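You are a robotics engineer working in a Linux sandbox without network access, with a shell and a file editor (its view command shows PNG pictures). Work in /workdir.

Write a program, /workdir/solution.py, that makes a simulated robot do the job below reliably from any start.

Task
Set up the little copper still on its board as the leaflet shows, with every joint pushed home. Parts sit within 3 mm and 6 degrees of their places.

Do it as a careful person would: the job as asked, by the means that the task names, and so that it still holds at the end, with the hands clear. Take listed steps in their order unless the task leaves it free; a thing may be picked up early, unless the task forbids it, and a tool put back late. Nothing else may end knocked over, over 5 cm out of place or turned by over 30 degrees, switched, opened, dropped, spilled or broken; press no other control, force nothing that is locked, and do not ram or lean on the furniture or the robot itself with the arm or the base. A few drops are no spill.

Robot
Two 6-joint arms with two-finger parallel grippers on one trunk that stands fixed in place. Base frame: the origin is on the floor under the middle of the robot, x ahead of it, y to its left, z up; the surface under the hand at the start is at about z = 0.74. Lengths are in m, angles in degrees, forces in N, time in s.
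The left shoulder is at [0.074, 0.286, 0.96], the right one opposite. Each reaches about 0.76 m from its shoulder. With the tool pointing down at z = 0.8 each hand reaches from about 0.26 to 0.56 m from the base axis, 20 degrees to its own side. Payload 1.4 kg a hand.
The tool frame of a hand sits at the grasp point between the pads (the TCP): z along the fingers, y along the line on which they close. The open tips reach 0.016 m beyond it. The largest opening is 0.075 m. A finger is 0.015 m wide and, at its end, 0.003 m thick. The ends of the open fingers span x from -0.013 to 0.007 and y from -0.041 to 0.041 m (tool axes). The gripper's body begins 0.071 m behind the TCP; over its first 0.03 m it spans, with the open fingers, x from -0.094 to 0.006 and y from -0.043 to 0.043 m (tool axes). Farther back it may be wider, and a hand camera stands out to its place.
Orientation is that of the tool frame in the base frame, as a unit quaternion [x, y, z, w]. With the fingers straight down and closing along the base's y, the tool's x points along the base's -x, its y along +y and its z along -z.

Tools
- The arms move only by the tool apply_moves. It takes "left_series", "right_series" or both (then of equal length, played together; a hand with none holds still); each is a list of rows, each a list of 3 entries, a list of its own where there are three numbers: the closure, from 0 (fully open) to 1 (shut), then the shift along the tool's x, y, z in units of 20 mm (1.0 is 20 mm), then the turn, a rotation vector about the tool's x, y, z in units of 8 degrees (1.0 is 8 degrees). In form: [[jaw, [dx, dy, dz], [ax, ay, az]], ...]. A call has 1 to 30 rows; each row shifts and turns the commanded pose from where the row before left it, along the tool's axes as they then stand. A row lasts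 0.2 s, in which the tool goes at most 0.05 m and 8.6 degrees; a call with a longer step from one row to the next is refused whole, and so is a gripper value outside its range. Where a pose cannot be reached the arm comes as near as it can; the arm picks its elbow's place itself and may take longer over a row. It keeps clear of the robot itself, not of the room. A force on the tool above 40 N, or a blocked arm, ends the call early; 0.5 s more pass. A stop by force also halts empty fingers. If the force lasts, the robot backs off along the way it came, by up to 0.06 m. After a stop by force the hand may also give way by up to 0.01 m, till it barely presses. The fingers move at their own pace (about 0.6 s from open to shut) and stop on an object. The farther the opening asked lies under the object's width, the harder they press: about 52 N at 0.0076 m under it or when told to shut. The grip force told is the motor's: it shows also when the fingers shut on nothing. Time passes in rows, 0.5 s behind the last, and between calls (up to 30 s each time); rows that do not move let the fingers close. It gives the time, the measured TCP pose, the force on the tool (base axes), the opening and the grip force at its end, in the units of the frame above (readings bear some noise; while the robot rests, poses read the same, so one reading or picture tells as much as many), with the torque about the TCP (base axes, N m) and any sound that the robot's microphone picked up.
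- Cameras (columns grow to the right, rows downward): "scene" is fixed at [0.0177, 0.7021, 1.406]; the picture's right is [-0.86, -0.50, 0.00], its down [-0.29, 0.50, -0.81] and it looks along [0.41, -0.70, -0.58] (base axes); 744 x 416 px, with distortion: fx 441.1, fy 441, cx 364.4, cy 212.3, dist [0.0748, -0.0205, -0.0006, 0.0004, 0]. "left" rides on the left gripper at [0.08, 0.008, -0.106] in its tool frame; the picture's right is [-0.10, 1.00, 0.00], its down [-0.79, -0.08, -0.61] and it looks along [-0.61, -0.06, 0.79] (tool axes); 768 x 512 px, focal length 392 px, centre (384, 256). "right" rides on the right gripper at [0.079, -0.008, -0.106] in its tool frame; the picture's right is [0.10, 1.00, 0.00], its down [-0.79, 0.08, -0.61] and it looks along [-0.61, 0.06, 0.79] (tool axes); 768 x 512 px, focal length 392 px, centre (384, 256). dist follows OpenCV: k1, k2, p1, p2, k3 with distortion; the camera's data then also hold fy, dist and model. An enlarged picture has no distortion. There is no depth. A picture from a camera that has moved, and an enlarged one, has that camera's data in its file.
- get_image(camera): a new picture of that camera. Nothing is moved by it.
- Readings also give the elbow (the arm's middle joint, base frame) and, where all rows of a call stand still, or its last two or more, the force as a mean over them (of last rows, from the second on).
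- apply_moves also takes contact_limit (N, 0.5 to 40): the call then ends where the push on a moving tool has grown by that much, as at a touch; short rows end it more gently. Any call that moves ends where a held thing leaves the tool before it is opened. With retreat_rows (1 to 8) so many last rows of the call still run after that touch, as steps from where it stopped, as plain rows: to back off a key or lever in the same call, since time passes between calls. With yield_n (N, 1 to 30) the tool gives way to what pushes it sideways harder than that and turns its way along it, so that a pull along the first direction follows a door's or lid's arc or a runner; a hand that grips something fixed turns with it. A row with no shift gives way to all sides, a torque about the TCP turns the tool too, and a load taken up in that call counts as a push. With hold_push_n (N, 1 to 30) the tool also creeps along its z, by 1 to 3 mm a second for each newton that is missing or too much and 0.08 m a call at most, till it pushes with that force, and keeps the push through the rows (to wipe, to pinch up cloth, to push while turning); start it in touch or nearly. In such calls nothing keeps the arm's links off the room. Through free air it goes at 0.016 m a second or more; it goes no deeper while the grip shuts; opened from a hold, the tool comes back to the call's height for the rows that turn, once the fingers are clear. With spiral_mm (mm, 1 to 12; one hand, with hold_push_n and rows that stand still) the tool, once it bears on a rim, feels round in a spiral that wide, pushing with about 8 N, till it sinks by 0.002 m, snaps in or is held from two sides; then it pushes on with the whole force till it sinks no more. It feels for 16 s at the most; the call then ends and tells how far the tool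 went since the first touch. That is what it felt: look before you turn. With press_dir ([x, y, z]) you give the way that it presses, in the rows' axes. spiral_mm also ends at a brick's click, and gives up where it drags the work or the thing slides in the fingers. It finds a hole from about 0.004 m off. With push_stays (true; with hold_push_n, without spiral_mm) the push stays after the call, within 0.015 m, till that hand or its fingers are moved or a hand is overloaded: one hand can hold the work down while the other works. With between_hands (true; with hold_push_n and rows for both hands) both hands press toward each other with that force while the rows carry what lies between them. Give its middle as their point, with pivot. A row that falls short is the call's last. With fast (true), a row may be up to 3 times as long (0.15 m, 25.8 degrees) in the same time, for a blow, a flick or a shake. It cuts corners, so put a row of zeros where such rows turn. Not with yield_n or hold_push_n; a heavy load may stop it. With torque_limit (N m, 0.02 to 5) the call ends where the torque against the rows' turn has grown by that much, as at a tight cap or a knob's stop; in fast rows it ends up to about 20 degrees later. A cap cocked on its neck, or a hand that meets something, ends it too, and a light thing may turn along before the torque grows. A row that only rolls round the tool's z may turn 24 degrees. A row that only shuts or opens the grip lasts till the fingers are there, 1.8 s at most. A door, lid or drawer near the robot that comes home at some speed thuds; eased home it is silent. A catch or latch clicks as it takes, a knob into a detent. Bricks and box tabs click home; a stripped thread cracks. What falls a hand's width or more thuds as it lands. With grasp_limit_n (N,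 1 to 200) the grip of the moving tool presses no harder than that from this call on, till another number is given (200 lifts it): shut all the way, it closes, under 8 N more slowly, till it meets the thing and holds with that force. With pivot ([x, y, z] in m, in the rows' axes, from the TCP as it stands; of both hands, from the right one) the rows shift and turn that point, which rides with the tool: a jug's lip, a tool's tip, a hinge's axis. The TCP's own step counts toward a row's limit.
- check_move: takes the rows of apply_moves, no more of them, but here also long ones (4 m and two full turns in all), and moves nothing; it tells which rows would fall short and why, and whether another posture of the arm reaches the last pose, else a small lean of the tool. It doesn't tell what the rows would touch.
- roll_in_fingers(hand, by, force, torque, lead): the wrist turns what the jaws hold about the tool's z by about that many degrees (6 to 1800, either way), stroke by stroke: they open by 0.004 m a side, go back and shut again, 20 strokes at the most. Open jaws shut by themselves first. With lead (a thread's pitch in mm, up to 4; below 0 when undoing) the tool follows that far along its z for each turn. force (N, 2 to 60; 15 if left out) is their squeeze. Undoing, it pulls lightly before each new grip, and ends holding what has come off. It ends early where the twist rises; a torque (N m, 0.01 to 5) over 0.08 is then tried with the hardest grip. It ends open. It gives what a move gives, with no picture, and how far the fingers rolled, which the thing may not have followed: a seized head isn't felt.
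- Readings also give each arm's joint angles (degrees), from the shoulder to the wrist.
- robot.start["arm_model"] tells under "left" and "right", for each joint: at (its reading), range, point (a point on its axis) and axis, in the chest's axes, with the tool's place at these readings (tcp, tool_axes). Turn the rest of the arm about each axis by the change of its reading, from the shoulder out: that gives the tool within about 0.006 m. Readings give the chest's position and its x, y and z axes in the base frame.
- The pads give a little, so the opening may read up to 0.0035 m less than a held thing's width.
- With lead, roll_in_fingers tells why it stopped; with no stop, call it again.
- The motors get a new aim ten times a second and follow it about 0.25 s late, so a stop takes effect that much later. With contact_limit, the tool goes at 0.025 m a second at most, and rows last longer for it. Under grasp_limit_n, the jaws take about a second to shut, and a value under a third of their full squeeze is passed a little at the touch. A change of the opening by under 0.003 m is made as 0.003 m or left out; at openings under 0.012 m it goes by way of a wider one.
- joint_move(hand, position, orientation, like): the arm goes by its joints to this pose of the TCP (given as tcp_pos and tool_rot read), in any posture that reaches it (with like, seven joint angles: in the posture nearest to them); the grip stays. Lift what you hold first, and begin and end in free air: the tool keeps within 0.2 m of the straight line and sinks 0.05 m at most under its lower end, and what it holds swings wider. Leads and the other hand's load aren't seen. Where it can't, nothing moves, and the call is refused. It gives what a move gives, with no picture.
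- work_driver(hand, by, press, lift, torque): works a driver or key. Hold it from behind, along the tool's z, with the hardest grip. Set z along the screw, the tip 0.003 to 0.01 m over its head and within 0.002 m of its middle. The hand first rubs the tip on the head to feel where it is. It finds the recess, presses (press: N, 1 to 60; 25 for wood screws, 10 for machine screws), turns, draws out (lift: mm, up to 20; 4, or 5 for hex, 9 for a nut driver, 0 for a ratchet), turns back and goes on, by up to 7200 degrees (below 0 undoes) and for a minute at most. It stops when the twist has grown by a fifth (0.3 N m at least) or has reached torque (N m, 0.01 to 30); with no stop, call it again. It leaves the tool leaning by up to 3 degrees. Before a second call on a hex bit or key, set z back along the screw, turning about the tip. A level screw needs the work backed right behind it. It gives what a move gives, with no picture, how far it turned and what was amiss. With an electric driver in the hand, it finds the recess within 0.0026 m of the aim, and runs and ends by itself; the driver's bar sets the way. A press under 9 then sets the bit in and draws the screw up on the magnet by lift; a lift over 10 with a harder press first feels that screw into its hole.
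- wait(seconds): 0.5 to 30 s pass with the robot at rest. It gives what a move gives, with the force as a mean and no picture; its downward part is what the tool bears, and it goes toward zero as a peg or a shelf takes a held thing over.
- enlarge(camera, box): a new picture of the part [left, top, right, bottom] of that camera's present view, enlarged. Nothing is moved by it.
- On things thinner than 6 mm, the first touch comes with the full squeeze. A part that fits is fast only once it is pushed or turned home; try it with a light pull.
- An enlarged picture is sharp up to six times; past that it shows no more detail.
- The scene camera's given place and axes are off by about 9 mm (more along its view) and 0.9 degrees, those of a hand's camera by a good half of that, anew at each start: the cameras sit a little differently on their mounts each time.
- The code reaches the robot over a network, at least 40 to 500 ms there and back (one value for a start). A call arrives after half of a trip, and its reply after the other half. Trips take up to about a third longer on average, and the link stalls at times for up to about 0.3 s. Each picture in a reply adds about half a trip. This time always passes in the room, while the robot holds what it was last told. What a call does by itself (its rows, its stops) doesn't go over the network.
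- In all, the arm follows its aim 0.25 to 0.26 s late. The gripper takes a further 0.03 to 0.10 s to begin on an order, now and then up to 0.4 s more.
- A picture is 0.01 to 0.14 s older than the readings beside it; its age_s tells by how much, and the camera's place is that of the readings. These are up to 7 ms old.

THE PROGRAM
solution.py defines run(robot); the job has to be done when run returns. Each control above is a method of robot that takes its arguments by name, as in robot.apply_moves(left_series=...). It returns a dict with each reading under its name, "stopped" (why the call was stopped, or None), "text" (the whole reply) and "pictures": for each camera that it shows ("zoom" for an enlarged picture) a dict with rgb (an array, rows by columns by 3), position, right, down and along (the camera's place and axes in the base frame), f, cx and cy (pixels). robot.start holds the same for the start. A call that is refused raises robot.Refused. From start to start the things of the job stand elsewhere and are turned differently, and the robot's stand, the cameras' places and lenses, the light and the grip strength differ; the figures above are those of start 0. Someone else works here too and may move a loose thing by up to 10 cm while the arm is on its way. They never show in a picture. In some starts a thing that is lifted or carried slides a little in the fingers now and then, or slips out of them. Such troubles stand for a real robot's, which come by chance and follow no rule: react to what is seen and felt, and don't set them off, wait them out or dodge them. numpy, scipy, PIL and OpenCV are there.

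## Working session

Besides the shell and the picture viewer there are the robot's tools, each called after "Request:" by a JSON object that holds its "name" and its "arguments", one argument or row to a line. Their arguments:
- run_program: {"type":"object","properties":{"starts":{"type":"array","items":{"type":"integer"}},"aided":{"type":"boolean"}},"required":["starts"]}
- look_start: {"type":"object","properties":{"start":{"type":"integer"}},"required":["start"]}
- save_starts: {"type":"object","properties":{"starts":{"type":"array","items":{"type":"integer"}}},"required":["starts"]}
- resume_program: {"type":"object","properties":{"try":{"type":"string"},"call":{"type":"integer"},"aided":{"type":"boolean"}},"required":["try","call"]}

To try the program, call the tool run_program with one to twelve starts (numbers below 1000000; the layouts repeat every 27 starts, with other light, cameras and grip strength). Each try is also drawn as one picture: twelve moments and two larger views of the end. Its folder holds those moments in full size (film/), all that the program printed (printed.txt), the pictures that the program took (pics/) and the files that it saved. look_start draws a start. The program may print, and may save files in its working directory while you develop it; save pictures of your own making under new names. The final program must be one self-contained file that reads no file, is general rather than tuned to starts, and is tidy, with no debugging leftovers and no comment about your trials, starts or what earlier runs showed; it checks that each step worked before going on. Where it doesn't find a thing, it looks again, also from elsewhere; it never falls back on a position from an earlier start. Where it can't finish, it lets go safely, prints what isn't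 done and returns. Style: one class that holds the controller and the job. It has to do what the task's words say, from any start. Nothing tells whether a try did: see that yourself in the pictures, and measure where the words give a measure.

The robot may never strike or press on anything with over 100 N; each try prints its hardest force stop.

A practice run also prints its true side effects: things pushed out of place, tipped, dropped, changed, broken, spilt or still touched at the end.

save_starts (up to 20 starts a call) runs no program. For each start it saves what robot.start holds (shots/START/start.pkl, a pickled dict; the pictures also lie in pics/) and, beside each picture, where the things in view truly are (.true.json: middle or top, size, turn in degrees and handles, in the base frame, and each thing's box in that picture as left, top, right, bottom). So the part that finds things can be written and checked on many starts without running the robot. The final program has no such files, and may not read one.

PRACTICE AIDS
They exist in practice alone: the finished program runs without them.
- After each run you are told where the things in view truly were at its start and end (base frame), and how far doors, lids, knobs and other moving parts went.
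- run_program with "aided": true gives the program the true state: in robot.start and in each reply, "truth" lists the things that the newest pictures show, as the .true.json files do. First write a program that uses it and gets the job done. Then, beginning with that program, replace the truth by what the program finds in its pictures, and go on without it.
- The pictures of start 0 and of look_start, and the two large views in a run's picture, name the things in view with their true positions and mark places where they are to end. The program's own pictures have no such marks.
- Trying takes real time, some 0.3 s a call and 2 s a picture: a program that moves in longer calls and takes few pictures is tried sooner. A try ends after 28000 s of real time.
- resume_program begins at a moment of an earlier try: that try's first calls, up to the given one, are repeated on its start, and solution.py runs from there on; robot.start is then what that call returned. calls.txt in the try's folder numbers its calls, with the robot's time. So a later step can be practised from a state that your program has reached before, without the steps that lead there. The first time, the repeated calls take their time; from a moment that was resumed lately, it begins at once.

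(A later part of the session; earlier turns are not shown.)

```bash
cd /workdir; cat src/80_class.py src/86_job.py
```

```text
# ---------------------------------------------------------------- the controller

class Trouble(Exception):
    """A step did not work and has to be tried anew."""


class StillBuilder:
    def __init__(self, robot):
        self.robot = robot
        self.random = np.random.default_rng(0)
        self.things = {}
        self.bulk = [("platform", standing(0, 0))]
        self.seated = []
        self.barred = []
        self.lost = set()
        self.retaken = []
        self.searching = True
        self.worker = None
        self.arms = {hand: Rec(hand=hand, sightings=[], spell=0, slopes=np.zeros((0, 18)), gain=np.zeros((0, 0)),
                               weights=np.zeros(0), tool=body(np.eye(4)), jaw=0.0, holds=None, grasp=None,
                               bears=False, failures=[]) for hand in SIDE}
        self.take_readings(robot.start)
        for hand, arm in self.arms.items():
            arm.command = arm.reading
            picture = (robot.start["pictures"] or {}).get(hand)  #DBG
            if not picture: continue  #DBG
            picture = robot.start["pictures"][hand]
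            arm.mount, arm.focal = inverse(arm.reading) @ camera_pose(picture), picture["f"]

    # ------------------------------------------------------------ readings and plain moves

    def call(self, control, **arguments):
        reply = getattr(self.robot, control)(**arguments)
        self.take_readings(reply)
        dbg_call(self, control, arguments, reply)  #DBG
        return reply

    def take_readings(self, reply):
        for hand, arm in self.arms.items():
            if reply.get(hand + "_tcp_pos") is not None:
                arm.reading = pose(Rotation.from_quat(reply[hand + "_tool_rot"]).as_matrix(), reply[hand + "_tcp_pos"])
                arm.q = np.delete(reply[hand + "_joint angles"], 2) * DEG
                arm.width = reply[hand + "_gripper_width"]
                arm.force = np.array(reply.get(hand + "_mean force") or reply[hand + "_contact_force"], float)
                self.predict(arm)

    def predict(self, arm):
        """Sets the tool, and what it holds, where the readings say they truly are."""
        arm.tool.pose = nudged(arm.reading, pose_error(arm, arm.q))
        if arm.holds:
            self.things[arm.holds].pose = arm.tool.pose @ self.things[arm.holds].mean

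    def play(self, arm, poses, **limits):
        """Runs the hand through commanded poses, one a row. Gives the reason if it was stopped."""
        rows = rows_for(poses, arm.jaw)
        for first in range(0, len(rows), 30):
            reply = self.call("apply_moves", **{arm.hand + "_series": rows[first:first + 30]}, **limits)
            arm.command = arm.reading if reply["stopped"] else poses[min(first + 30, len(rows))]
            self.check_grips("left the tool" in (reply["stopped"] or ""))
            if reply["stopped"]:
                return reply["stopped"]
        return None

    def check_grips(self, left=False):
        """Makes sure that a held part is still between the fingers."""
        for arm in self.arms.values():
            name = arm.holds
            if name and (left or arm.width < min(0.4 * arm.held_width, SHUT)):
                arm.holds, arm.spell = None, arm.spell + 1
                self.lose(name)
                raise Trouble(f"the {name} slipped out of the {arm.hand} hand")

    def slide(self, arm, tool, pace=0.012, touch=None):
        """Moves the tool straight to a true pose, or till it touches something with a force.

        That force is raised for a stretched arm, whose joints' friction reads as a strong push.
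        """
        order, q, _ = order_for(arm, tool)
        lever = np.sin(np.clip(min(q[2], arm.q[2]) - ELBOW_SET, 20 * DEG, 60 * DEG)) / np.sin(60 * DEG)
        limits = {"contact_limit": min(touch / lever, 25.0)} if touch else {}
        return self.play(arm, paced(np.array([arm.command, order]), pace, 1), **limits)

    def settle(self, arm, tool, tolerance=0.5 * MM):
        """In free air: takes up what the arm has come to rest short of a true pose."""
        for allowed in (tolerance,) * 3 + (tolerance + MM,) * 2:
            miss = difference(tool, arm.tool.pose)
            if norm(miss[:3]) < allowed and norm(miss[3:]) < 10 * allowed:
                break
            arm.command = arm.reading
            self.slide(arm, tool, touch=15 if norm(miss[:3]) > 5 * MM or allowed > tolerance else None)
        miss = difference(tool, arm.tool.pose)
        if norm(miss[:3]) > 5 * MM or norm(miss[3:]) > 3 * DEG:
            raise Trouble(f"the {arm.hand} hand did not get to its place")

    def open_to(self, arm, width, **limits):
        arm.jaw = float(np.clip(1 - width / FULL_OPENING, 0, 1))
        self.call("apply_moves", **{arm.hand + "_series": [[arm.jaw, [0, 0, 0], [0, 0, 0]]]}, **limits)

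    # ------------------------------------------------------------ keeping clear

    def other(self, arm):
        return self.arms[OTHER[arm.hand]]

    def holder(self):
        return next((arm for arm in self.arms.values() if arm.holds), None)

    def known(self, without=()):
        """The things that are taken to be where they were last seen."""
        return {name: thing for name, thing in self.things.items() if name not in [*without, *self.lost]}

    def lose(self, name):
        """Notes that a thing is not where it was; its last pose is kept as the place to search round."""
        self.lost.add(name)
        self.seated = [other for other in self.seated if other != name]

    def obstacles(self, without=()):
        held = [arm.holds for arm in self.arms.values()]
        return self.bulk + [(name, thing.pose) for name, thing in self.known([*without, *held]).items()]

    def around(self, arm):
        """The obstacles, with the other hand and what it holds among them."""
        other = self.other(arm)
        held = [(other.holds, self.things[other.holds].pose)] if other.holds else []
        return self.obstacles() + hand_pieces(other.tool.pose, other.width) + held

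    def hazards(self):
        """The spaces in which things may lie unseen."""
        zones = [("haze", pose(position=self.things[name].pose[:3, 3])) for name in self.lost]
        return zones + [("unknown", standing(0, 0))] * self.searching

    def gaps(self, arm, q, tools, opening, obstacles, load=None):
        """The least gap, for each posture, between the arm (with a load, given as points) and the things or itself."""
        own = hand_balls(opening)
        if load is not None:
            own = np.vstack([own, np.pad(load, ((0, 0), (0, 1)))])
        own, links = placed_balls(tools, own), link_balls(arm.hand, q)
        balls = np.concatenate([own, links[:, 5:]], 1)
        coarse = np.concatenate([own[:, :len(HAND_BALLS)], own[:, len(HAND_BALLS)::8]], 1)
        to_itself = gap_between(coarse, links[:, :6]) - 5 * MM
        return np.min([gap_to_things(balls, obstacles), gap_to_table(balls), to_itself], 0)

    def gaps_to_other(self, arm, q, tools):
        """The least gap, for each posture, between the two arms with what they hold, less a margin."""
        other, balls = self.other(arm), []
        for one, angles, frames in ((arm, q, tools), (other, other.q[None], other.tool.pose[None])):
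            balls.append(arm_balls(one.hand, angles, frames, one.width, 8))
            if one.holds:
                load = np.pad(self.load_of(one)[::6], ((0, 0), (0, 1)))
                balls[-1] = np.concatenate([balls[-1], placed_balls(frames, load)], 1)
        return gap_between(*balls) - 8 * MM

    def load_of(self, arm):
        return apply(self.things[arm.holds].mean, shape_of(arm.holds).coarse) if arm.holds else None

    def clearance(self, arm, ends):
        """A test of postures for a way between two ends, near which the gaps may be as small as they are there.

        Gives None if the second end is not free.
        """
        load, groups = self.load_of(arm), [things for things in (self.obstacles(), self.hazards()) if things]

        def measure(q, tools):
            return np.array([self.gaps_to_other(arm, q, tools)]
                            + [self.gaps(arm, q, tools, arm.width, things, load) for things in groups])

        def test(q):
            tools = true_tool(arm, q)
            wanted = (at_ends[:, None] - 2 * MM + 0.15 * norm(tools[:, None, :3, 3] - tips[:, :3, 3])).min(-1)
            return (measure(q, tools) >= np.minimum(wanted, 0.018)).all(0)

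        tips = true_tool(arm, ends)
        at_ends = measure(ends, tips)
        return test if at_ends[:2, 1].min() > -3 * MM else None

    def heights(self, arm, q):
        """How high over the table the fingers and their load hang in postures."""
        points = np.vstack([finger_points(), self.load_of(arm)]) if arm.holds else finger_points()
        return apply(true_tool(arm, q), points)[..., 2].min(-1) - TABLE_Z

    def low_way(self, arm, ends, test):
        """A way on which the held part goes round things, upright and low, so that little happens if it falls."""
        tips, share = true_tool(arm, ends), self.random.uniform(size=(400, 1))
        axes = true_tool(arm, ends[0] + share * (ends[1] - ends[0]))[:, :3, :3]
        ups = unit(tips[0, 2, :3] + share * (tips[1, 2, :3] - tips[0, 2, :3]))
        axes = turn(np.cross(dot(axes, ups[:, None]), UP)) @ axes
        places = tips[0, :3, 3] + share * (tips[1, :3, 3] - tips[0, :3, 3])
        places += self.random.normal(0, 0.07, places.shape)
        places[:, 2] = TABLE_Z + self.random.choice(CARRY, len(share)) - (axes[:, 2] @ self.load_of(arm).T).min(1)
        plumb = displaced(arm.hand, ends[:, None], np.outer(np.arange(-0.15, 0.16, 0.02), UP))
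        nodes = free_nodes(arm.hand, ends, [order_for(arm, pose(axes, places))[1], *plumb], test)
        return shortest_way(nodes, test, np.square(self.heights(arm, nodes)))

    def raised_way(self, arm, ends, test):
        """A way up, across and down; if that can be done, it crosses above the parts."""
        tips = true_tool(arm, ends)
        wished = np.clip(CRUISE - self.heights(arm, ends), 0, norm(tips[1, :2, 3] - tips[0, :2, 3]))
        lifts = [sorted({0, low, low / 2, low + 0.04, low + 0.1, low + 0.16}) for low in wished]
        for pair in sorted(((a, b) for a in lifts[0] for b in lifts[1]),
                           key=lambda pair: sum(pair) + 9 * np.clip(wished - pair, 0, None).sum()):
            vias = displaced(arm.hand, ends, np.outer(pair, UP))
            q = through([ends[0], *vias, ends[1]])
            if reachable(arm.hand, vias).all() and test(q[::5]).all() and test(q).all():
                return q
        return None

    def any_way(self, arm, ends, test):
        """A way over random postures near the ends and near the folded arm."""
        offsets = self.random.uniform((-0.14, -0.14, -0.03), 0.14, (2, 80, 3)) * self.random.uniform(0.3, 1, (2, 80, 1))
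        middles = (ends.sum(0) + FOLDED) / 3 + self.random.normal(0, (0.5, 0.35, 0.3, 0.3, 0.2, 0.4), (80, 6))
        nodes = free_nodes(arm.hand, ends, [*displaced(arm.hand, ends[:, None], offsets), middles], test)
        return shortest_way(nodes, test, np.ones(len(nodes)))

    def way(self, arm, goal):
        """Joint angles along a free way from where the arm is to the goal's, or None."""
        ends = np.array([arm.q, goal])
        if test := self.clearance(arm, ends):
            for planner in [self.low_way] * bool(arm.holds) + [self.raised_way, self.any_way]:
                if (q := planner(arm, ends, test)) is not None:
                    dbg_way(self, arm, planner, q)  #DBG
                    return q
        return None

    def travel(self, arm, tool):
        """Takes the tool through free air to a true pose."""
        self.follow(arm, order_for(arm, tool)[1])
        log("sag", arm.holds, difference(arm.reading, arm.command) * np.repeat((1000, 1 / DEG), 3))  #DBG
        self.settle(arm, tool, 2.5 * MM)

    def follow(self, arm, goal):
        q = self.way(arm, goal)
        if q is None:
            raise Trouble(f"no free way for the {arm.hand} hand")
        poses = forward(arm.hand, q)[0]
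        if self.play(arm, paced(np.concatenate([poses, poses[-1:]]), 0.02 if arm.holds else 0.035, 2)):
            raise Trouble(f"the {arm.hand} arm met something on its way")

    def park(self, arm):
        if norm(arm.q - PARKED) > 0.1:
            self.follow(arm, PARKED)

    # ------------------------------------------------------------ looking

    def view_of(self, arm, picture, carrier):
        view, other = make_view(picture, carrier, arm.mount), self.other(arm)
        view.hidden = hand_mask(view, arm.width + MM * bool(arm.holds), 1.5 * MM)
        for ball in link_balls(other.hand, other.q):
            cover(view, view.hidden, ball[None, :3], 1.15 * ball[3])
        view.screens = [(name, frame, 2 * MM)
                        for name, frame in hand_pieces(other.tool.pose, other.width) + self.bulk[:1]]
        return view

    def snap(self, arm):
        """A view of a hand's camera; its carrier is the tool, expected where the readings say."""
        picture = self.call("get_image", camera=arm.hand)["pictures"][arm.hand]
        arm.tool.mean = arm.tool.pose.copy()
        arm.tool.prior = pose_doubt(arm, arm.q) + arm.bears * spread(2 * MM, 0.4 * DEG)
        return self.view_of(arm, picture, arm.tool)

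    def close_up(self, arm, view, points):
        """An enlarged view of the points, or None if they do not show."""
        pixels, depth = project(view, points)
        pixels = pixels[(depth > 0.03) & (pixels > 0).all(1) & (pixels < view.size).all(1)]
        if len(pixels) < 3:
            return None
        half = np.maximum(np.ptp(pixels, axis=0) / 2 + 8, (64, 43))
        middle = (pixels.min(0) + pixels.max(0)) / 2
        box = np.clip(np.r_[middle - half, middle + half], 0, np.tile(view.size, 2))
        picture = self.call("enlarge", camera=arm.hand, box=[int(v) for v in box])["pictures"]["zoom"]
        return self.view_of(arm, picture, arm.tool)

    def look(self, arms, focus=None):
        """Takes pictures (also enlarged ones of the focus points) and brings hands and things into line with them."""
        views, resting = [self.snap(arm) for arm in arms], self.known()
        self.check_grips()
        fit(views, resting, (6, 4, 3, 2))
        close = [] if focus is None else [self.close_up(arm, view, focus) for arm, view in zip(arms, views)]
        close = [view for view in close if view is not None]
        support = fit(views + close, resting, (6, 4, 3, 2, 1.5, 1.5) if close else (1.5, 1.2))
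        for arm in arms:
            share = backing(support, arm.holds)[1] if arm.holds else 1.0
            if share < 0.62 and self.find_in_hand(arm, views, close, share):
                support = fit(views + close, resting, (6, 4, 3, 2, 1.5, 1.5))
        for k, arm in enumerate(arms):
            length, share = backing({key: v for key, v in support.items() if key[0] == k and key[1] != arm.holds})
            if length > 150 and share > 0.4 and not arm.bears:
                arm.sightings = arm.sightings[-70:] + [sighting(arm.q, arm.spell, arm.reading, arm.tool)]
                learn_faults(arm)
        dbg_look(self, arms, views + close, resting, support)  #DBG
        self.remember(resting, support)
        return views + close, support

    def remember(self, things, support):
        """Makes the fitted poses the ones to expect, and notes which things were not where they should be."""
        for name, thing in things.items():
            length, share = backing(support, name)
            if name in [arm.holds for arm in self.arms.values()]:
                if share > 0.35:
                    thing.mean, thing.prior = inverse(thing.parent.pose) @ thing.pose, thing.cov + GRIP_DRIFT
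            elif thing.parent is None:
                if length > 100 and share < 0.3:
                    self.lose(name)
                    thing.pose = thing.mean.copy()
                elif length > 20:
                    step = difference(thing.pose, thing.mean) * (1, 1, 0, 0, 0, 1)
                    thing.mean = nudged(thing.mean, step) if is_level(thing.mean) else thing.pose.copy()
                    thing.prior = table_doubt(thing.mean, 0.7 * MM, 0.7 * DEG)
        for arm in self.arms.values():
            if not arm.bears:
                self.predict(arm)

    def find_in_hand(self, arm, views, close, share):
        """Searches for a part that may have slid or turned between the pads. Gives whether a pose fits better."""
        name, thing, tool = arm.holds, self.things[arm.holds], arm.tool.pose
        pivot = pose(position=apply(thing.mean, arm.grasp.middle[None])[0])
        turns = np.mgrid[-12:13:12, -48:49:8, 0:1].reshape(3, -1).T * DEG
        slides = np.mgrid[-16:17:2, 0:1, -8:19:2].reshape(3, -1).T * MM
        frames = tool @ pivot @ pose(turn(turns)) @ inverse(pivot) @ thing.mean
        shifts = np.tile(slides @ tool[:3, :3].T, (len(turns), 1, 1))
        axes, others = np.kron(np.eye(2), tool[:3, :3]), self.known([name])
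        doubt, costs = axes @ GRIP_DOUBT @ axes.T, 0.1 * norm(turns)[:, None] + 2 * norm(slides)
        finds = [try_place(views, name, frame, others, doubt) for frame in hunt(views, name, frames, shifts, 8, costs)]
        if close:
            finds = [try_place(views + close, name, find.pose, others, doubt) for find in finds]
        unmoved = try_place(views + close, name, thing.pose, others, doubt)
        best = best_of([unmoved] + [altered(find, support=find.support - 0.05) for find in finds])
        log("in hand", name, " ".join("%.2f/%.0f" % (f.support, f.length) for f in [unmoved] + finds), difference(inverse(tool) @ best.pose, thing.mean) * np.repeat((1000, 1 / DEG), 3))  #DBG
        if best.support < max(share + 0.03, 0.35):
            return False
        thing.pose, thing.mean, thing.prior = best.pose, inverse(tool) @ best.pose, GRIP_DOUBT
        return True

    def vantage(self, arm, point, rises, ranges, worth, tries=25):
        """A true tool pose, clear of everything, from which the camera sees the point well."""
        count, uniform = 4000, self.random.uniform
        rise, far = uniform(*rises, count) * DEG, uniform(*ranges, count)
        where = np.c_[uniform(-0.45, 0.45, count), uniform(-0.48, -0.3, count), np.ones(count)]
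        facing = tool_axes(bearing(arm.hand, point)[0] + uniform(-2, 2, count), np.pi / 2 - rise - 16 * DEG,
                           uniform(-0.5, 0.5, count))
        eye = point - far[:, None] * unit(np.einsum("nij,nj->ni", facing @ arm.mount[:3, :3], where))
        tools = pose(facing, eye - facing @ arm.mount[:3, 3])
        _, q, room = order_for(arm, tools)
        costs = strain(q, room) + 2 * far + 0.15 * norm(q - arm.q) + 0.3 * abs(where[:, 0])
        order = [k for k in np.argsort(costs)[:600] if np.isfinite(costs[k])]
        best, obstacles = (np.inf, None), self.obstacles() + self.hazards()
        for some in np.array_split(self.random.permutation(order), 20):
            if len(some) and tries > 0:
                gaps = np.minimum(self.gaps(arm, q[some], tools[some], arm.width, obstacles),
                                  self.gaps_to_other(arm, q[some], tools[some]) - 0.01)
                for k in some[gaps > 0.015][:4]:
                    tries -= 1
                    best = min(best, (costs[k] - worth(self.sketch(arm, tools[k])), tools[k]), key=lambda pair: pair[0])
        return best[1]

    def sketch(self, arm, tool):
        """The view, without a picture, that a hand's camera would have from a pose."""
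        blank = {"rgb": np.zeros((64, 96, 3), np.uint8), "f": arm.focal / 8, "cx": 48, "cy": 32}
        return self.view_of(arm, blank, body(tool))

    def shown_share(self, view, name, frame, zone=None):
        """The share of a thing's edges, of those near the points zone if given, that nothing hides in the view."""
        others = [(n, thing.pose, 0.0) for n, thing in self.known([name]).items()]
        bare = altered(view, screens=[], hidden=0 * view.hidden, f=view.f / 4)
        lengths = []
        for edges in (visible_edges(view, name, frame, others), visible_edges(bare, name, frame)):
            near = 1 if zone is None else norm(apply(frame, edges.points)[:, None] - zone).min(1, initial=9) < 0.02
            lengths.append((edges.lengths * edges.trust * near).sum())
        return lengths[0] / (lengths[1] + 1e-6)

    # ------------------------------------------------------------ the job

    def next_part(self):
        return next((name for name in PARTS if name not in self.seated), None)

    def trace(self, name):
        """Looks once for a thing that is not needed now but may lie in the way; if it does not show, forgets it."""
        self.attempt(self.refind, name)
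        if name in self.lost:
            self.lost.remove(name)
            del self.things[name]

    def advance(self, name):
        """Takes the next step with a part: finds it, or takes it to its place or to a stop on the way there."""
        if "board" not in self.known():
            return self.refind("board")
        if not self.holder():
            if name not in self.known():
                return self.refind(name)
            if self.lost:
                return self.trace(min(self.lost))
            plan = self.plan(name, aside=name in self.barred)
            if plan is None:
                self.lose(name)
                raise Trouble(f"no grasp takes the {name} to its place")
            self.pick(name, plan)
        arm = self.holder()
        plan = self.plan(name) if arm.holds == name and name not in self.barred else None
        if plan is None:
            self.barred = [other for other in self.barred if other != name]
            return self.set_aside(arm)
        self.attempt(self.park, self.other(arm))
        if plan.to == "seat":
            return self.seat(arm, name, plan.goal)
        return self.pass_on(arm, plan) if plan.to == "hand" else self.put_down(arm, plan.goal)

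    def attempt(self, step, *arguments):
        """Runs a step. Gives what went wrong, or None."""
        try:
            step(*arguments)
        except (Trouble, self.robot.Refused, np.linalg.LinAlgError) as trouble:
            log("TROUBLE", step.__name__, trouble)  #DBG
            return str(trouble)
        return None

    def recover(self, again):
        """Gets the hands clear after a trouble; if it is the same trouble again, the empty ones go out of the way."""
        self.call("wait", seconds=1)
        for arm in sorted(self.arms.values(), key=lambda arm: bool(arm.holds)):
            self.attempt(self.draw_back, arm)
            if again and not arm.holds:
                self.attempt(self.park, arm)

    def assemble(self):
        """Keeps at the first part that is not home till all are; the barred ones are brought near beforehand."""
        steps, troubles = [], [None]
        while name := next(iter(self.barred), self.next_part()):
            if name not in steps:
                dbg_save(self, name)  #DBG
                for arm in self.arms.values():
                    arm.failures.clear()
            steps.append(name)
            if steps.count(name) > TRIES or troubles.count(NOT_SEEN.format(name)) > 1:
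                raise Trouble(troubles[-1] or f"the {name} could not be taken in a way that fits its place")
            if trouble := self.attempt(self.advance, name):
                self.recover(trouble == troubles[-1])
                troubles.append(trouble)

    def inspect(self):
        """Looks at the whole still from both sides, and makes sure that the parts which show are still home."""
        points = np.vstack([apply(self.things[name].pose, shape_of(name).coarse) for name in PARTS])
        for arm in self.arms.values():
            self.open_to(arm, 0.0, grasp_limit_n=10)
            tool = self.vantage(arm, points.mean(0), (10, 35), (0.3, 0.45), lambda view: sum(
                self.shown_share(view, name, self.things[name].pose) for name in PARTS), 10)
            if tool is not None:
                self.attempt(self.travel, arm, tool)
        support = self.look(list(self.arms.values()), points)[1]
        for name in PARTS:
            length, share = backing(support, name)
            if length > 600 and share < 0.3:
                self.seated.remove(name)

    def build(self):
        if dbg_resume(self): return self.assemble(), self.inspect()  #DBG
        self.find_things(self.survey())
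        for name in [*PARTS, *FIXTURES]:
            if name not in self.known():
                self.trace(name)
        self.barred = self.barred_parts()
        self.assemble()
        self.inspect()

    def work(self):
        trouble = self.attempt(self.build)
        if self.holder():
            self.set_aside(self.holder())
        if arm := self.holder():
            self.attempt(self.lower, arm, standing(0, 0))
            self.attempt(self.open_and_leave, arm)
        for arm in self.arms.values():
            self.attempt(self.park, arm)
        missing = [name for name in PARTS if name not in self.seated]
        if missing:
            print(f"Not done: {', '.join(missing)} not in place" + (f" ({trouble})." if trouble else "."))
        else:
            print("The still is set up." + (f" The last look failed: {trouble}." if trouble else ""))


def run(robot):
    return dbg_run(StillBuilder(robot))  #DBG
    StillBuilder(robot).work()
```

```bash
cd /workdir; grep -n "thermometer" runs/028_start1027/log.txt | cut -c1-220 | sed -n 1,70p
```

```text
13:[50 108s] later {'cup': 0.1, 'burner': 0.7, 'stand': 0.1, 'furnace': 0.2, 'tub': 0.5, 'boiler': 1.0, 'worm': 0.8, 'sieve': 0.2, 'dome': 0.7, 'thermometer': 0.5}
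487:[721 1257s] ===== thermometer (resume at call 721)
488:[721 1257s] plan thermometer right seat cost 0.73 grasp [ 0.   0.  18.5] w 30 pad [-3.  0.  9.] tilt 20 q [-27.  61.  59.  38.  92.   5.] -> [23.  6. 96. 56. 91.  5.] goal [ 0.38 -0.16  0.96] lean 0
494:[730 1283s] TROUBLE advance the thermometer is not where it was
504:[741 1305s] on seat thermometer len 0 0.00@0.0 0.00@3.5 0.00@7.0 0.00@10.5 0.00@14.0 [0. 0. 0. 0. 0. 0.]
515:[753 1324s] examined thermometer 0.62/2650 picture 97 [ 540.97 -546.55  751.65] lean 0 [ 0.55 -0.54  0.75] 0
517:[753 1324s] REFOUND thermometer [ 540.94 -546.55  739.96] lean 0 TRUE(753) thermometer rel [-67.37 417.2 ] z [ 0. 24.] tilt 0 yaw -169.0 est [-66.25 418.02] lean 0.0
518:[753 1324s] plan thermometer right seat cost 0.74 grasp [ 0.   0.  18.5] w 30 pad [-3.  0.  9.] tilt 20 q [-27.  62.  59.  38.  92.   6.] -> [23.  6. 97. 56. 91.  5.] goal [ 0.38 -0.16  0.96] lean 0
524:[759 1340s] TROUBLE advance the thermometer is not where it was
534:[770 1364s] on seat thermometer len 0 0.00@0.0 0.00@3.5 0.00@7.0 0.00@10.5 0.00@14.0 [0. 0. 0. 0. 0. 0.]
545:[782 1397s] examined thermometer 0.53/2682 picture 106 [ 540.57 -547.6   751.53] lean 1 [ 0.55 -0.54  0.75] 0
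547:[782 1397s] REFOUND thermometer [ 540.63 -547.32  739.96] lean 0 TRUE(782) thermometer rel [-67.37 417.2 ] z [ 0. 24.] tilt 0 yaw -169.0 est [-65.7  418.64] lean 0.0
548:[782 1397s] plan thermometer right seat cost 0.73 grasp [ 0.   0.  18.5] w 30 pad [-3.  0.  9.] tilt 20 q [-27.  62.  59.  38.  91.   4.] -> [23.  6. 97. 56. 91.  5.] goal [ 0.38 -0.16  0.96] lean 0
554:[790 1416s] TROUBLE advance the thermometer is not where it was
564:[801 1441s] on seat thermometer len 0 0.00@0.0 0.00@3.5 0.00@7.0 0.00@10.5 0.00@14.0 [0. 0. 0. 0. 0. 0.]
575:[813 1476s] examined thermometer 0.64/2639 picture 115 [ 539.98 -547.43  751.97] lean 1 [ 0.55 -0.54  0.75] 0
577:[813 1476s] REFOUND thermometer [ 540.1  -547.49  739.96] lean 0 TRUE(813) thermometer rel [-67.37 417.2 ] z [ 0. 24.] tilt 0 yaw -169.0 est [-61.77 419.2 ] lean 0.0
578:[813 1476s] plan thermometer right seat cost 0.73 grasp [ 0.   0.  18.5] w 30 pad [-3.  0.  9.] tilt 20 q [-27.  61.  59.  38.  91.   2.] -> [23.  6. 97. 56. 91.  4.] goal [ 0.38 -0.16  0.96] lean 0
584:[823 1497s] TROUBLE advance the thermometer is not where it was
594:[834 1522s] on seat thermometer len 0 0.00@0.0 0.00@3.5 0.00@7.0 0.00@10.5 0.00@14.0 [0. 0. 0. 0. 0. 0.]
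605:[846 1540s] examined thermometer 0.63/2671 picture 124 [ 539.36 -547.18  752.19] lean 0 [ 0.55 -0.54  0.75] 0
607:[846 1540s] REFOUND thermometer [ 539.29 -547.25  739.96] lean 0 TRUE(846) thermometer rel [-67.37 417.2 ] z [ 0. 24.] tilt 0 yaw -169.0 est [-60.88 418.64] lean 0.0
608:[846 1540s] plan thermometer right seat cost 0.73 grasp [ 0.   0.  18.5] w 30 pad [-3.  0.  9.] tilt 20 q [-28.  61.  60.  38.  90.   1.] -> [23.  6. 97. 56. 91.  4.] goal [ 0.38 -0.16  0.96] lean 0
614:[852 1555s] TROUBLE advance the thermometer is not where it was
624:[863 1580s] on seat thermometer len 0 0.00@0.0 0.00@3.5 0.00@7.0 0.00@10.5 0.00@14.0 [0. 0. 0. 0. 0. 0.]
635:[875 1613s] examined thermometer 0.63/2554 picture 133 [ 541.9  -547.16  751.3 ] lean 1 [ 0.55 -0.54  0.75] 0
637:[875 1613s] REFOUND thermometer [ 542.07 -547.04  739.96] lean 0 TRUE(875) thermometer rel [-67.37 417.2 ] z [ 0. 24.] tilt 0 yaw -169.0 est [-63.57 419.38] lean 0.0
638:[875 1613s] plan thermometer right seat cost 0.74 grasp [ 0.   0.  18.5] w 30 pad [-3.  0.  9.] tilt 20 q [-27.  62.  58.  38.  89.   0.] -> [23.  6. 97. 56. 91.  4.] goal [ 0.38 -0.16  0.96] lean 0
644:[880 1626s] TROUBLE advance the thermometer is not where it was
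654:[891 1651s] on seat thermometer len 0 0.00@0.0 0.00@3.5 0.00@7.0 0.00@10.5 0.00@14.0 [0. 0. 0. 0. 0. 0.]
665:[903 1685s] examined thermometer 0.62/2660 picture 142 [ 539.8  -545.81  753.07] lean 0 [ 0.55 -0.54  0.75] 0
667:[903 1685s] REFOUND thermometer [ 539.82 -545.83  739.96] lean 0 TRUE(903) thermometer rel [-67.37 417.2 ] z [ 0. 24.] tilt 0 yaw -169.0 est [-60.68 417.76] lean 0.0
668:[903 1685s] plan thermometer right seat cost 0.73 grasp [ 0.   0.  18.5] w 30 pad [-3.  0.  9.] tilt 20 q [-27.  61.  60.  38.  89.  -1.] -> [23.  6. 97. 56. 91.  4.] goal [ 0.38 -0.16  0.96] lean 0
674:[916 1712s] gripped thermometer width 28.3 of 30.0 [ 0.15  0.18 -0.07 -2.24  1.46  1.03]
675:[918 1714s] in hand thermometer 0.60/256 0.57/259 0.62/245 0.59/255 0.49/253 0.39/279 0.52/245 0.38/284 0.40/254 [-1.36  0.13 -1.33  1.28  0.97 -0.48]
678:[918 1714s]       grip change [-1.39  0.14 -1.29] [ 1.06  0.96 -0.4 ] sd [1.45 0.36 1.56] [1.2  0.69 2.36] TRUE(918) thermometer rel [-66.09 417.8 ] z [34. 59.] tilt 1 yaw -170.0 est [-62.63 422.21] lean 1.7
680:[918 1714s] plan thermometer right seat cost 0.74 grasp [ 0.   0.  18.5] w 30 pad [-4.65  0.5   7.74] tilt 20 q [-28.  60.  55.  44.  89.  -2.] -> [23.  5. 99. 54. 90.  4.] goal [ 0.38 -0.16  0.96] lean 0
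681:[918 1714s] way thermometer low_way 68 heights [ 33  27  30  30  30  80 161 218 251]
682:[920 1727s] sag thermometer [ 0.11  0.04  1.74 -0.27  0.32 -0.01]
687:[930 1740s]       grip change [ 2.35  0.01 -2.39] [ 0.46  0.91 -0.2 ] sd [0.3  0.18 0.34] [1.01 0.28 2.35] TRUE(930) thermometer rel [-38.28   0.1 ] z [254. 279.] tilt 1 yaw -124.0 est [-38.58  -0.17] lean 0.7
688:[930 1740s] line up thermometer h 36 miss [ 4.35  1.   -2.71] [ 0.22 -0.72  0.01]
692:[937 1748s]       grip change [ 0.14  0.03 -0.15] [ 0.22 -0.11 -0.07] sd [0.26 0.16 0.29] [0.99 0.28 2.36] TRUE(937) thermometer rel [-43.32   0.87] z [251. 276.] tilt 2 yaw -124.0 est [-43.29   0.34] lean 0.5
693:[937 1748s] line up thermometer h 36 miss [-0.58  0.03 -0.03] [ 0.05  0.46 -0.1 ]
694:[947 1760s] in hand thermometer 0.72/995 0.69/1000 0.60/984 0.71/993 0.71/995 0.50/995 0.59/994 0.69/1000 0.62/992 [-0.25 -0.34  0.46 -0.14 -2.02  0.15]
698:[947 1760s]       grip change [ 0.12 -0.07 -0.22] [-0.14 -0.06  0.06] sd [0.29 0.23 0.32] [0.97 0.3  2.36] TRUE(947) thermometer rel [-43.32   0.87] z [232. 257.] tilt 2 yaw -124.0 est [-42.9    0.95] lean 2.2
699:[947 1760s] line up thermometer h 17 miss [-0.51  0.43  0.32] [-1.1   1.83  0.16]
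703:[954 1769s]       grip change [-0.03  0.03 -0.  ] [-0.06 -0.07  0.03] sd [0.26 0.18 0.29] [0.92 0.29 2.37] TRUE(954) thermometer rel [-43.32   0.87] z [233. 257.] tilt 1 yaw -124.0 est [-43.12   0.38] lean 0.2
704:[954 1769s] line up thermometer h 17 miss [ 0.05 -0.    0.24] [ 0.08 -0.21 -0.05]
710:[973 1794s]       grip change [0.32 0.1  0.05] [-0.24  0.71  0.09] sd [0.35 0.26 0.38] [0.65 0.33 1.19] TRUE(973) thermometer rel [-42.38   0.53] z [216. 241.] tilt 0 yaw -125.0 est [-42.02   0.31] lean 0.3
715:[979 1801s] on seat thermometer len 1797 0.86@-0.1 0.85@-0.1 0.31@10.4 0.32@10.6 0.14@13.3 [-0.49  0.22 -0.12 -0.12 -0.05 -0.09]
716:[979 1801s] released off [-0.49  0.22 -0.12] [-0.12 -0.05 -0.12] TRUE(979) thermometer rel [-42.38   0.53] z [216. 240.] tilt 0 yaw -125.0 est [-42.15  -0.32] lean 0.1
```

View /workdir/runs/028_start1027/look090.jpg

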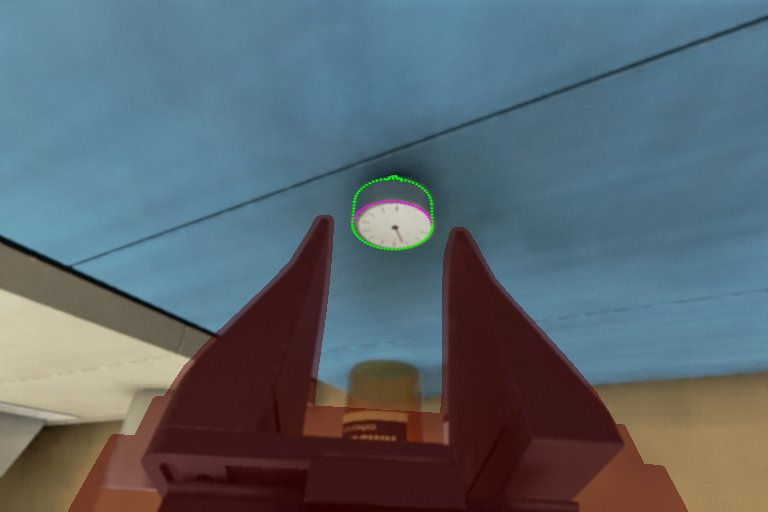

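```bash
cd /workdir; cat src/40_vision.py
```

```text
# ---------------------------------------------------------------- pictures

def spread(shift, lean, height=None, yaw=None):
    return np.diag(np.square([shift, shift, height or shift, lean, lean, yaw or lean]))


def body(frame, prior=None, parent=None):
    """A pose that a fit may change. mean is where it is expected and prior the covariance of that,
    both in the frame of the parent body if there is one. Without a prior it is fixed."""
    mean = frame.copy() if parent is None else inverse(parent.pose) @ frame
    return Rec(pose=frame.copy(), mean=mean, prior=prior, parent=parent, cov=prior)


def altered(record, **changes):
    return Rec(**{**vars(record), **changes})


def camera_pose(picture):
    axes = np.column_stack([picture["right"], picture["down"], picture["along"]])
    return pose(Rotation.from_matrix(axes).as_matrix(), picture["position"])


def make_view(picture, carrier, mount=np.eye(4)):
    """A picture made ready for fitting; its camera sits at mount on the body carrier."""
    rgb = np.asarray(picture["rgb"])
    image = cv2.GaussianBlur(rgb.astype(np.float32), (0, 0), 0.7)
    red, green, blue = cv2.split(cv2.GaussianBlur(image, (0, 0), 0.6))
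    bluish = np.minimum((blue - red) / (blue + red + 30), 1.6 * (green - red) / (green + red + 30))
    table = bluish > 0.15
    usual, bright = (np.median(bluish[table]), np.median(blue[table])) if table.mean() > 0.02 else (0.3, 130.0)
    table = np.clip((bluish / usual - 0.25) / 0.3, 0, 1) * np.clip((blue / bright - 0.25) / 0.15, 0, 1)
    return Rec(image=np.uint16(image * 256), table=table.astype(np.float32), size=np.array(rgb.shape[1::-1]),
               f=picture["f"], centre=np.array([picture["cx"], picture["cy"]]) - 0.5, carrier=carrier, mount=mount,
               hidden=np.zeros(rgb.shape[:2], np.uint8), screens=[], slack=None)


def lens_of(view):
    return view.carrier.pose @ view.mount


def project(view, points):
    local = apply(inverse(lens_of(view)), points)
    return view.centre + view.f * local[..., :2] / np.maximum(local[..., 2:], 1e-4), local[..., 2]


def sight(view, pixels):
    """Directions, in the base frame, of the lines of sight through pixels."""
    rays = np.c_[(np.reshape(pixels, (-1, 2)) - view.centre) / view.f, np.ones(np.size(pixels) // 2)]
    return unit(rays @ lens_of(view)[:3, :3].T)


def in_picture(view, pixels, depth, border=3):
    inside = (depth > 0.02) & (pixels >= border).all(-1) & (pixels < view.size - border - 1).all(-1)
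    at = np.clip(pixels, 0, view.size - 1).astype(int)
    return inside & (view.hidden[at[..., 1], at[..., 0]] == 0)


def cover(view, mask, points, radius=0.0):
    """Paints into the mask the convex outline of points, or of balls of that radius round them."""
    local = apply(inverse(lens_of(view)), points)
    if radius:
        local = (local[:, None] + radius * BALL).reshape(-1, 3)
    if len(local := local[local[:, 2] > 0.01]):
        pixels = view.centre + view.f * local[:, :2] / local[:, 2:]
        cv2.fillConvexPoly(mask, cv2.convexHull(np.int32(np.clip(pixels, -9000, 9000))), 1)


def visible_edges(view, name, frame, others=()):
    """The model edges of a thing that the view shows; others are (name, pose, margin) that may hide them."""
    shape, eye = shape_of(name), lens_of(view)[:3, 3]
    points, normals, lengths, trust, rim = outline_of(shape, apply(inverse(frame), eye[None])[0])
    world = apply(frame, points)
    keep = np.flatnonzero((lengths > 0) & in_picture(view, *project(view, world)))
    start = world[keep] + 0.3 * MM * rim[keep, None] * (normals[keep] @ frame[:3, :3].T)
    for other, place, margin in [(name, frame, -0.25 * MM), *others, *view.screens]:
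        other = shape_of(other)
        middle = apply(place, other.middle[None])[0]
        if len(keep) and (norm(np.cross(middle - eye, unit(start - eye))) < other.radius + margin).any():
            free = ~blocked(other, place, start, eye, margin)
            keep, start = keep[free], start[free]
    return Rec(name=name, index=keep, points=points[keep], normals=normals[keep], lengths=lengths[keep],
               trust=trust[keep], rim=rim[keep])


def edges_in_view(view, edges, frame):
    """Pixels, normals in the picture and lengths in pixels of model edges."""
    world = apply(frame, edges.points)
    pixels, depth = project(view, world)
    normal = unit((edges.normals @ frame[:3, :3].T @ lens_of(view)[:3, :3])[:, :2])
    return pixels, normal, edges.lengths * view.f / np.maximum(depth, 0.02)


def pick(image, pixels):
    flat = pixels.reshape(len(pixels), -1, 2).astype(np.float32)
    out = cv2.remap(image, flat, None, cv2.INTER_LINEAR, borderMode=cv2.BORDER_REPLICATE)
    return out.reshape(pixels.shape[:-1] + image.shape[2:])


def find_edges(view, pixels, normal, rim, reach):
    """Looks across each model edge for the picture's edge: its offset in pixels and how clear it is."""
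    half = int(np.ceil(2.5 * reach)) + 3
    across = np.arange(-half, half + 1.0)
    tangent = normal[:, ::-1] * (1, -1)
    grid = (pixels[:, None, None] + across[:, None, None] * normal[:, None, None]
            + np.array([-2.0, 0.0, 2.0])[:, None] * tangent[:, None, None])
    strip = pick(view.image, grid) / np.float32(256)
    line = strip.mean(2)
    step = norm(line[:, 2:] - line[:, :-2])
    askew = norm(strip[:, 1:-1, 2] - strip[:, 1:-1, 0]) / 2
    floor = 4 + 0.045 * norm(line[:, 1:-1])
    clear = np.clip(step ** 2 - 3 * askew ** 2, 0, None) / (step ** 2 + floor ** 2)
    table = pick(view.table, grid[:, :, 1])
    inner, outer = table[:, :-4], table[:, 4:]
    clear = clear[:, 1:-1] * np.where(rim[:, None], (1 - 0.85 * inner) * (1 + 0.7 * np.clip(outer - inner, 0, 1)),
                                      1 - 0.7 * inner * outer)
    left, middle, right = step[:, :-2], step[:, 1:-1], step[:, 2:]
    offset = across[2:-2] + np.clip(0.5 * (left - right) / np.minimum(left - 2 * middle + right, -1e-6), -0.5, 0.5)
    merit = clear * ((middle >= left) & (middle > right)) * np.exp(-0.5 * (offset / reach) ** 2)
    best = (merit * (middle / (middle.max(1, keepdims=True) + 1e-6)) ** 0.3).argmax(1)
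    rows = np.arange(len(best))
    return offset[rows, best], np.minimum(clear[rows, best], 1.3) * (merit[rows, best] > 0)


def grain_of(view, blur):
    """The direction of the picture's edges at doubled angle, and its table share, both blurred."""
    image = view.image / np.float32(256)
    gx, gy = (cv2.Sobel(image, cv2.CV_32F, *order) / 4 for order in ((1, 0), (0, 1)))
    xx, yy, xy = dot(gx, gx), dot(gy, gy), dot(gx, gy)
    scale = (xx + yy + (6 + 0.06 * np.sqrt(dot(image, image))) ** 2) / max(1.0, blur / 1.3)
    layers = np.dstack([(xx - yy) / scale, 2 * xy / scale, view.table])
    return Rec(blur=blur, image=cv2.GaussianBlur(layers, (0, 0), blur))


def match_scores(view, grain, pixels, normal, weight, rim):
    """How well model edges lie on the picture's edges, for each of several placings of them."""
    here, normal = pick(grain.image, pixels), np.broadcast_to(normal, pixels.shape)
    nx, ny = normal[..., 0], normal[..., 1]
    score = here[..., 0] * (nx * nx - ny * ny) + here[..., 1] * 2 * nx * ny
    if rim.any():
        inner, outer = (pick(grain.image, pixels[:, rim] + side * (1.5 + grain.blur) * normal[:, rim])[..., 2]
                        for side in (-1, 1))
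        score[:, rim] += 0.5 * outer * (1 - inner) - 0.5 * inner
    return (score * in_picture(view, pixels, 1.0, 0)) @ weight / (weight.sum() + 1e-9)


def shift_scores(view, name, frames, shifts):
    """The same for a thing at each of the frames, moved by each in its row of shifts."""
    grain, scores = grain_of(view, 2), np.zeros(shifts.shape[:2])
    bare = altered(view, hidden=0 * view.hidden, screens=[])
    for frame, row, score in zip(frames, shifts, scores):
        middle = shifted(frame, row.mean(0))
        edges = visible_edges(bare, name, middle)
        if len(edges.index) >= 10:
            some = slice(None, None, max(1, len(edges.index) // 120))
            pixels, _ = project(view, apply(frame, edges.points[some]) + row[:, None])
            normal = edges_in_view(view, edges, middle)[1]
            score[:] = match_scores(view, grain, pixels, normal[some], (edges.lengths * edges.trust)[some],
                                    edges.rim[some])
    return scores


def best_shift(view, pixels, normal, weight, rim, reach, blur):
    """The shift within reach (pixels) that lays model edges best on the picture's."""
    every = max(1, len(pixels) // 350)
    pixels, *edges = (a[::every] for a in (pixels, normal, weight, rim))
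    best = np.zeros(2)
    for blur in sorted({blur, min(blur, 2), 1}, reverse=True):
        span = np.arange(-int(reach / blur + 1), int(reach / blur + 1) + 1) * float(blur)
        shifts = np.stack(np.meshgrid(span, span), -1).reshape(-1, 2)
        shifts = shifts[norm(shifts) <= reach + blur]
        scores = match_scores(view, grain_of(view, blur), pixels + best + shifts[:, None], *edges)
        best, reach = best + shifts[(scores - 0.03 * (norm(shifts) / (reach + blur)) ** 2).argmax()], 1.5 * blur
    return best


def edge_rows(view, edges, frame, reach):
    """One equation for each edge found: its slope in the base frame, its offset and its weight."""
    pixels, normal, length = edges_in_view(view, edges, frame)
    offset, clear = find_edges(view, pixels, normal, edges.rim, reach)
    world = apply(frame, edges.points)
    depth = np.maximum(project(view, world)[1], 0.02)
    slope = np.c_[normal * view.f, -dot(normal, pixels - view.centre)] / depth[:, None] @ lens_of(view)[:3, :3].T
    noise = np.hypot(0.35, 0.12 * MM * view.f / depth)
    share = np.minimum(length / 6, 1) * edges.trust
    return Rec(world=world, slope=slope, offset=offset, noise=noise, share=share, clear=clear,
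               weight=share * clear / noise ** 2 / 6)


def in_sight(view, name, frame):
    """Whether a thing may reach into the picture."""
    shape = shape_of(name)
    pixel, depth = project(view, apply(frame, shape.middle[None]))
    reach = 1.5 * view.f * shape.radius / max(depth[0] - shape.radius, 0.01)
    return depth[0] > -shape.radius and (pixel > -reach).all() and (pixel < view.size + reach).all()


def prior_rows(free, slot):
    """The normal equations of what is expected of the free bodies."""
    matrix, vector = np.zeros((6 * len(free),) * 2), np.zeros(6 * len(free))
    for b in free:
        slope, expected, axes = np.zeros((6, 6 * len(free))), b.mean, np.eye(6)
        slope[:, slot[id(b)]] = np.eye(6)
        if b.parent is not None:
            expected, axes = b.parent.pose @ b.mean, np.kron(np.eye(2), b.parent.pose[:3, :3])
            if id(b.parent) in slot:
                slope[:, slot[id(b.parent)]] = -carried(b.pose[:3, 3] - b.parent.pose[:3, 3])
        weighted = slope.T @ axes @ np.linalg.inv(b.prior) @ axes.T
        matrix += weighted @ slope
        vector += weighted @ difference(expected, b.pose)
    return matrix, vector


def fit(views, things, reaches, others=None):
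    """Moves the free bodies of views and things till the model edges lie on the pictures' edges.

    things and others map names to bodies; the others only hide. The edges are sought within each of reaches
    (pixels) in turn. Gives, for each view's number and name, the length (pixels) of edge that should show
    and the share of it that was found in its place.
    """
    bodies = {id(b): b for b in [view.carrier for view in views] + list(things.values())}
    free = [b for b in bodies.values() if b.prior is not None]
    slot = {id(b): slice(6 * i, 6 * i + 6) for i, b in enumerate(free)}
    shown, support = {}, {}
    for count, reach in enumerate(reaches):
        rows = []
        for k, view in enumerate(views):
            if count in (0, len(reaches) // 2):
                near = {n: b for n, b in {**(others or {}), **things}.items() if in_sight(view, n, b.pose)}
                for name in [n for n in near if n in things]:
                    screens = [(n, b.pose, 0.2 * MM) for n, b in near.items() if n != name]
                    shown[k, name] = visible_edges(view, name, things[name].pose, screens)
            for name, thing in things.items():
                if (k, name) in shown and len(shown[k, name].index) > 3:
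                    row = edge_rows(view, shown[k, name], thing.pose, reach)
                    row.key, row.columns, parts = (k, name), [], [np.zeros((len(row.offset), 0))]
                    for b, sign in ((thing, 1), (view.carrier, -1)):
                        if id(b) in slot:
                            row.columns += range(slot[id(b)].start, slot[id(b)].stop)
                            parts.append(sign * np.c_[row.slope, np.cross(row.world - b.pose[:3, 3], row.slope)])
                    row.jacobian = np.hstack(parts)
                    rows.append(row)
        expected, step = prior_rows(free, slot), np.zeros(6 * len(free))
        for _ in range(3):
            matrix, vector = (a.copy() for a in expected)
            for row in rows:
                miss = (row.offset - row.jacobian @ step[row.columns]) / np.maximum(0.6 * reach, 1.3 * row.noise)
                weighted = row.jacobian.T * (row.weight / (1 + miss ** 2) ** 2)
                matrix[np.ix_(row.columns, row.columns)] += weighted @ row.jacobian
                vector[row.columns] += weighted @ row.offset
            step = np.linalg.solve(matrix, vector)
        for b in free:
            b.pose = nudged(b.pose, step[slot[id(b)]])
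    cov = np.linalg.inv(matrix)
    for b in free:
        b.cov = cov[slot[id(b)], slot[id(b)]]
        if id(b.parent) in slot:
            link = np.zeros((6, len(cov)))
            link[:, slot[id(b)]] = np.eye(6)
            link[:, slot[id(b.parent)]] = -carried(b.pose[:3, 3] - b.parent.pose[:3, 3])
            axes = np.kron(np.eye(2), b.parent.pose[:3, :3])
            b.cov = axes.T @ link @ cov @ link.T @ axes
    for row in rows:
        near = abs(row.offset - row.jacobian @ step[row.columns]) < 0.4 + 1.5 * row.noise
        hit = near * np.minimum(row.clear * 2, 1)
        support[row.key] = (6 * row.share.sum(), row.share @ hit / row.share.sum())
    return support


def backing(support, name=None):
    """Of a fit's result: the length of a thing's edges that should show, and the share found."""
    length, share = np.array([(1e-6, 0.0)] + [v for key, v in support.items() if name in (None, key[1])]).T
    return length.sum(), length @ share / length.sum()


def aim(view, things, reach, blur):
    """Turns the view's camera so that the things, all together, fall best on the picture's edges."""
    parts = []
    for name, thing in things.items():
        if in_sight(view, name, thing.pose):
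            edges = visible_edges(view, name, thing.pose)
            parts.append((*edges_in_view(view, edges, thing.pose), edges.trust, edges.rim))
    if sum(len(part[0]) for part in parts) > 10:
        pixels, normal, length, trust, rim = (np.concatenate(a) for a in zip(*parts))
        shift = best_shift(view, pixels, normal, length * trust, rim, reach, blur)
        lens, middle = lens_of(view), pixels.mean(0)
        lens[:3, :3] = swing(sight(view, middle + shift)[0], sight(view, middle)[0]) @ lens[:3, :3]
        view.carrier.pose = lens @ inverse(view.mount)
```

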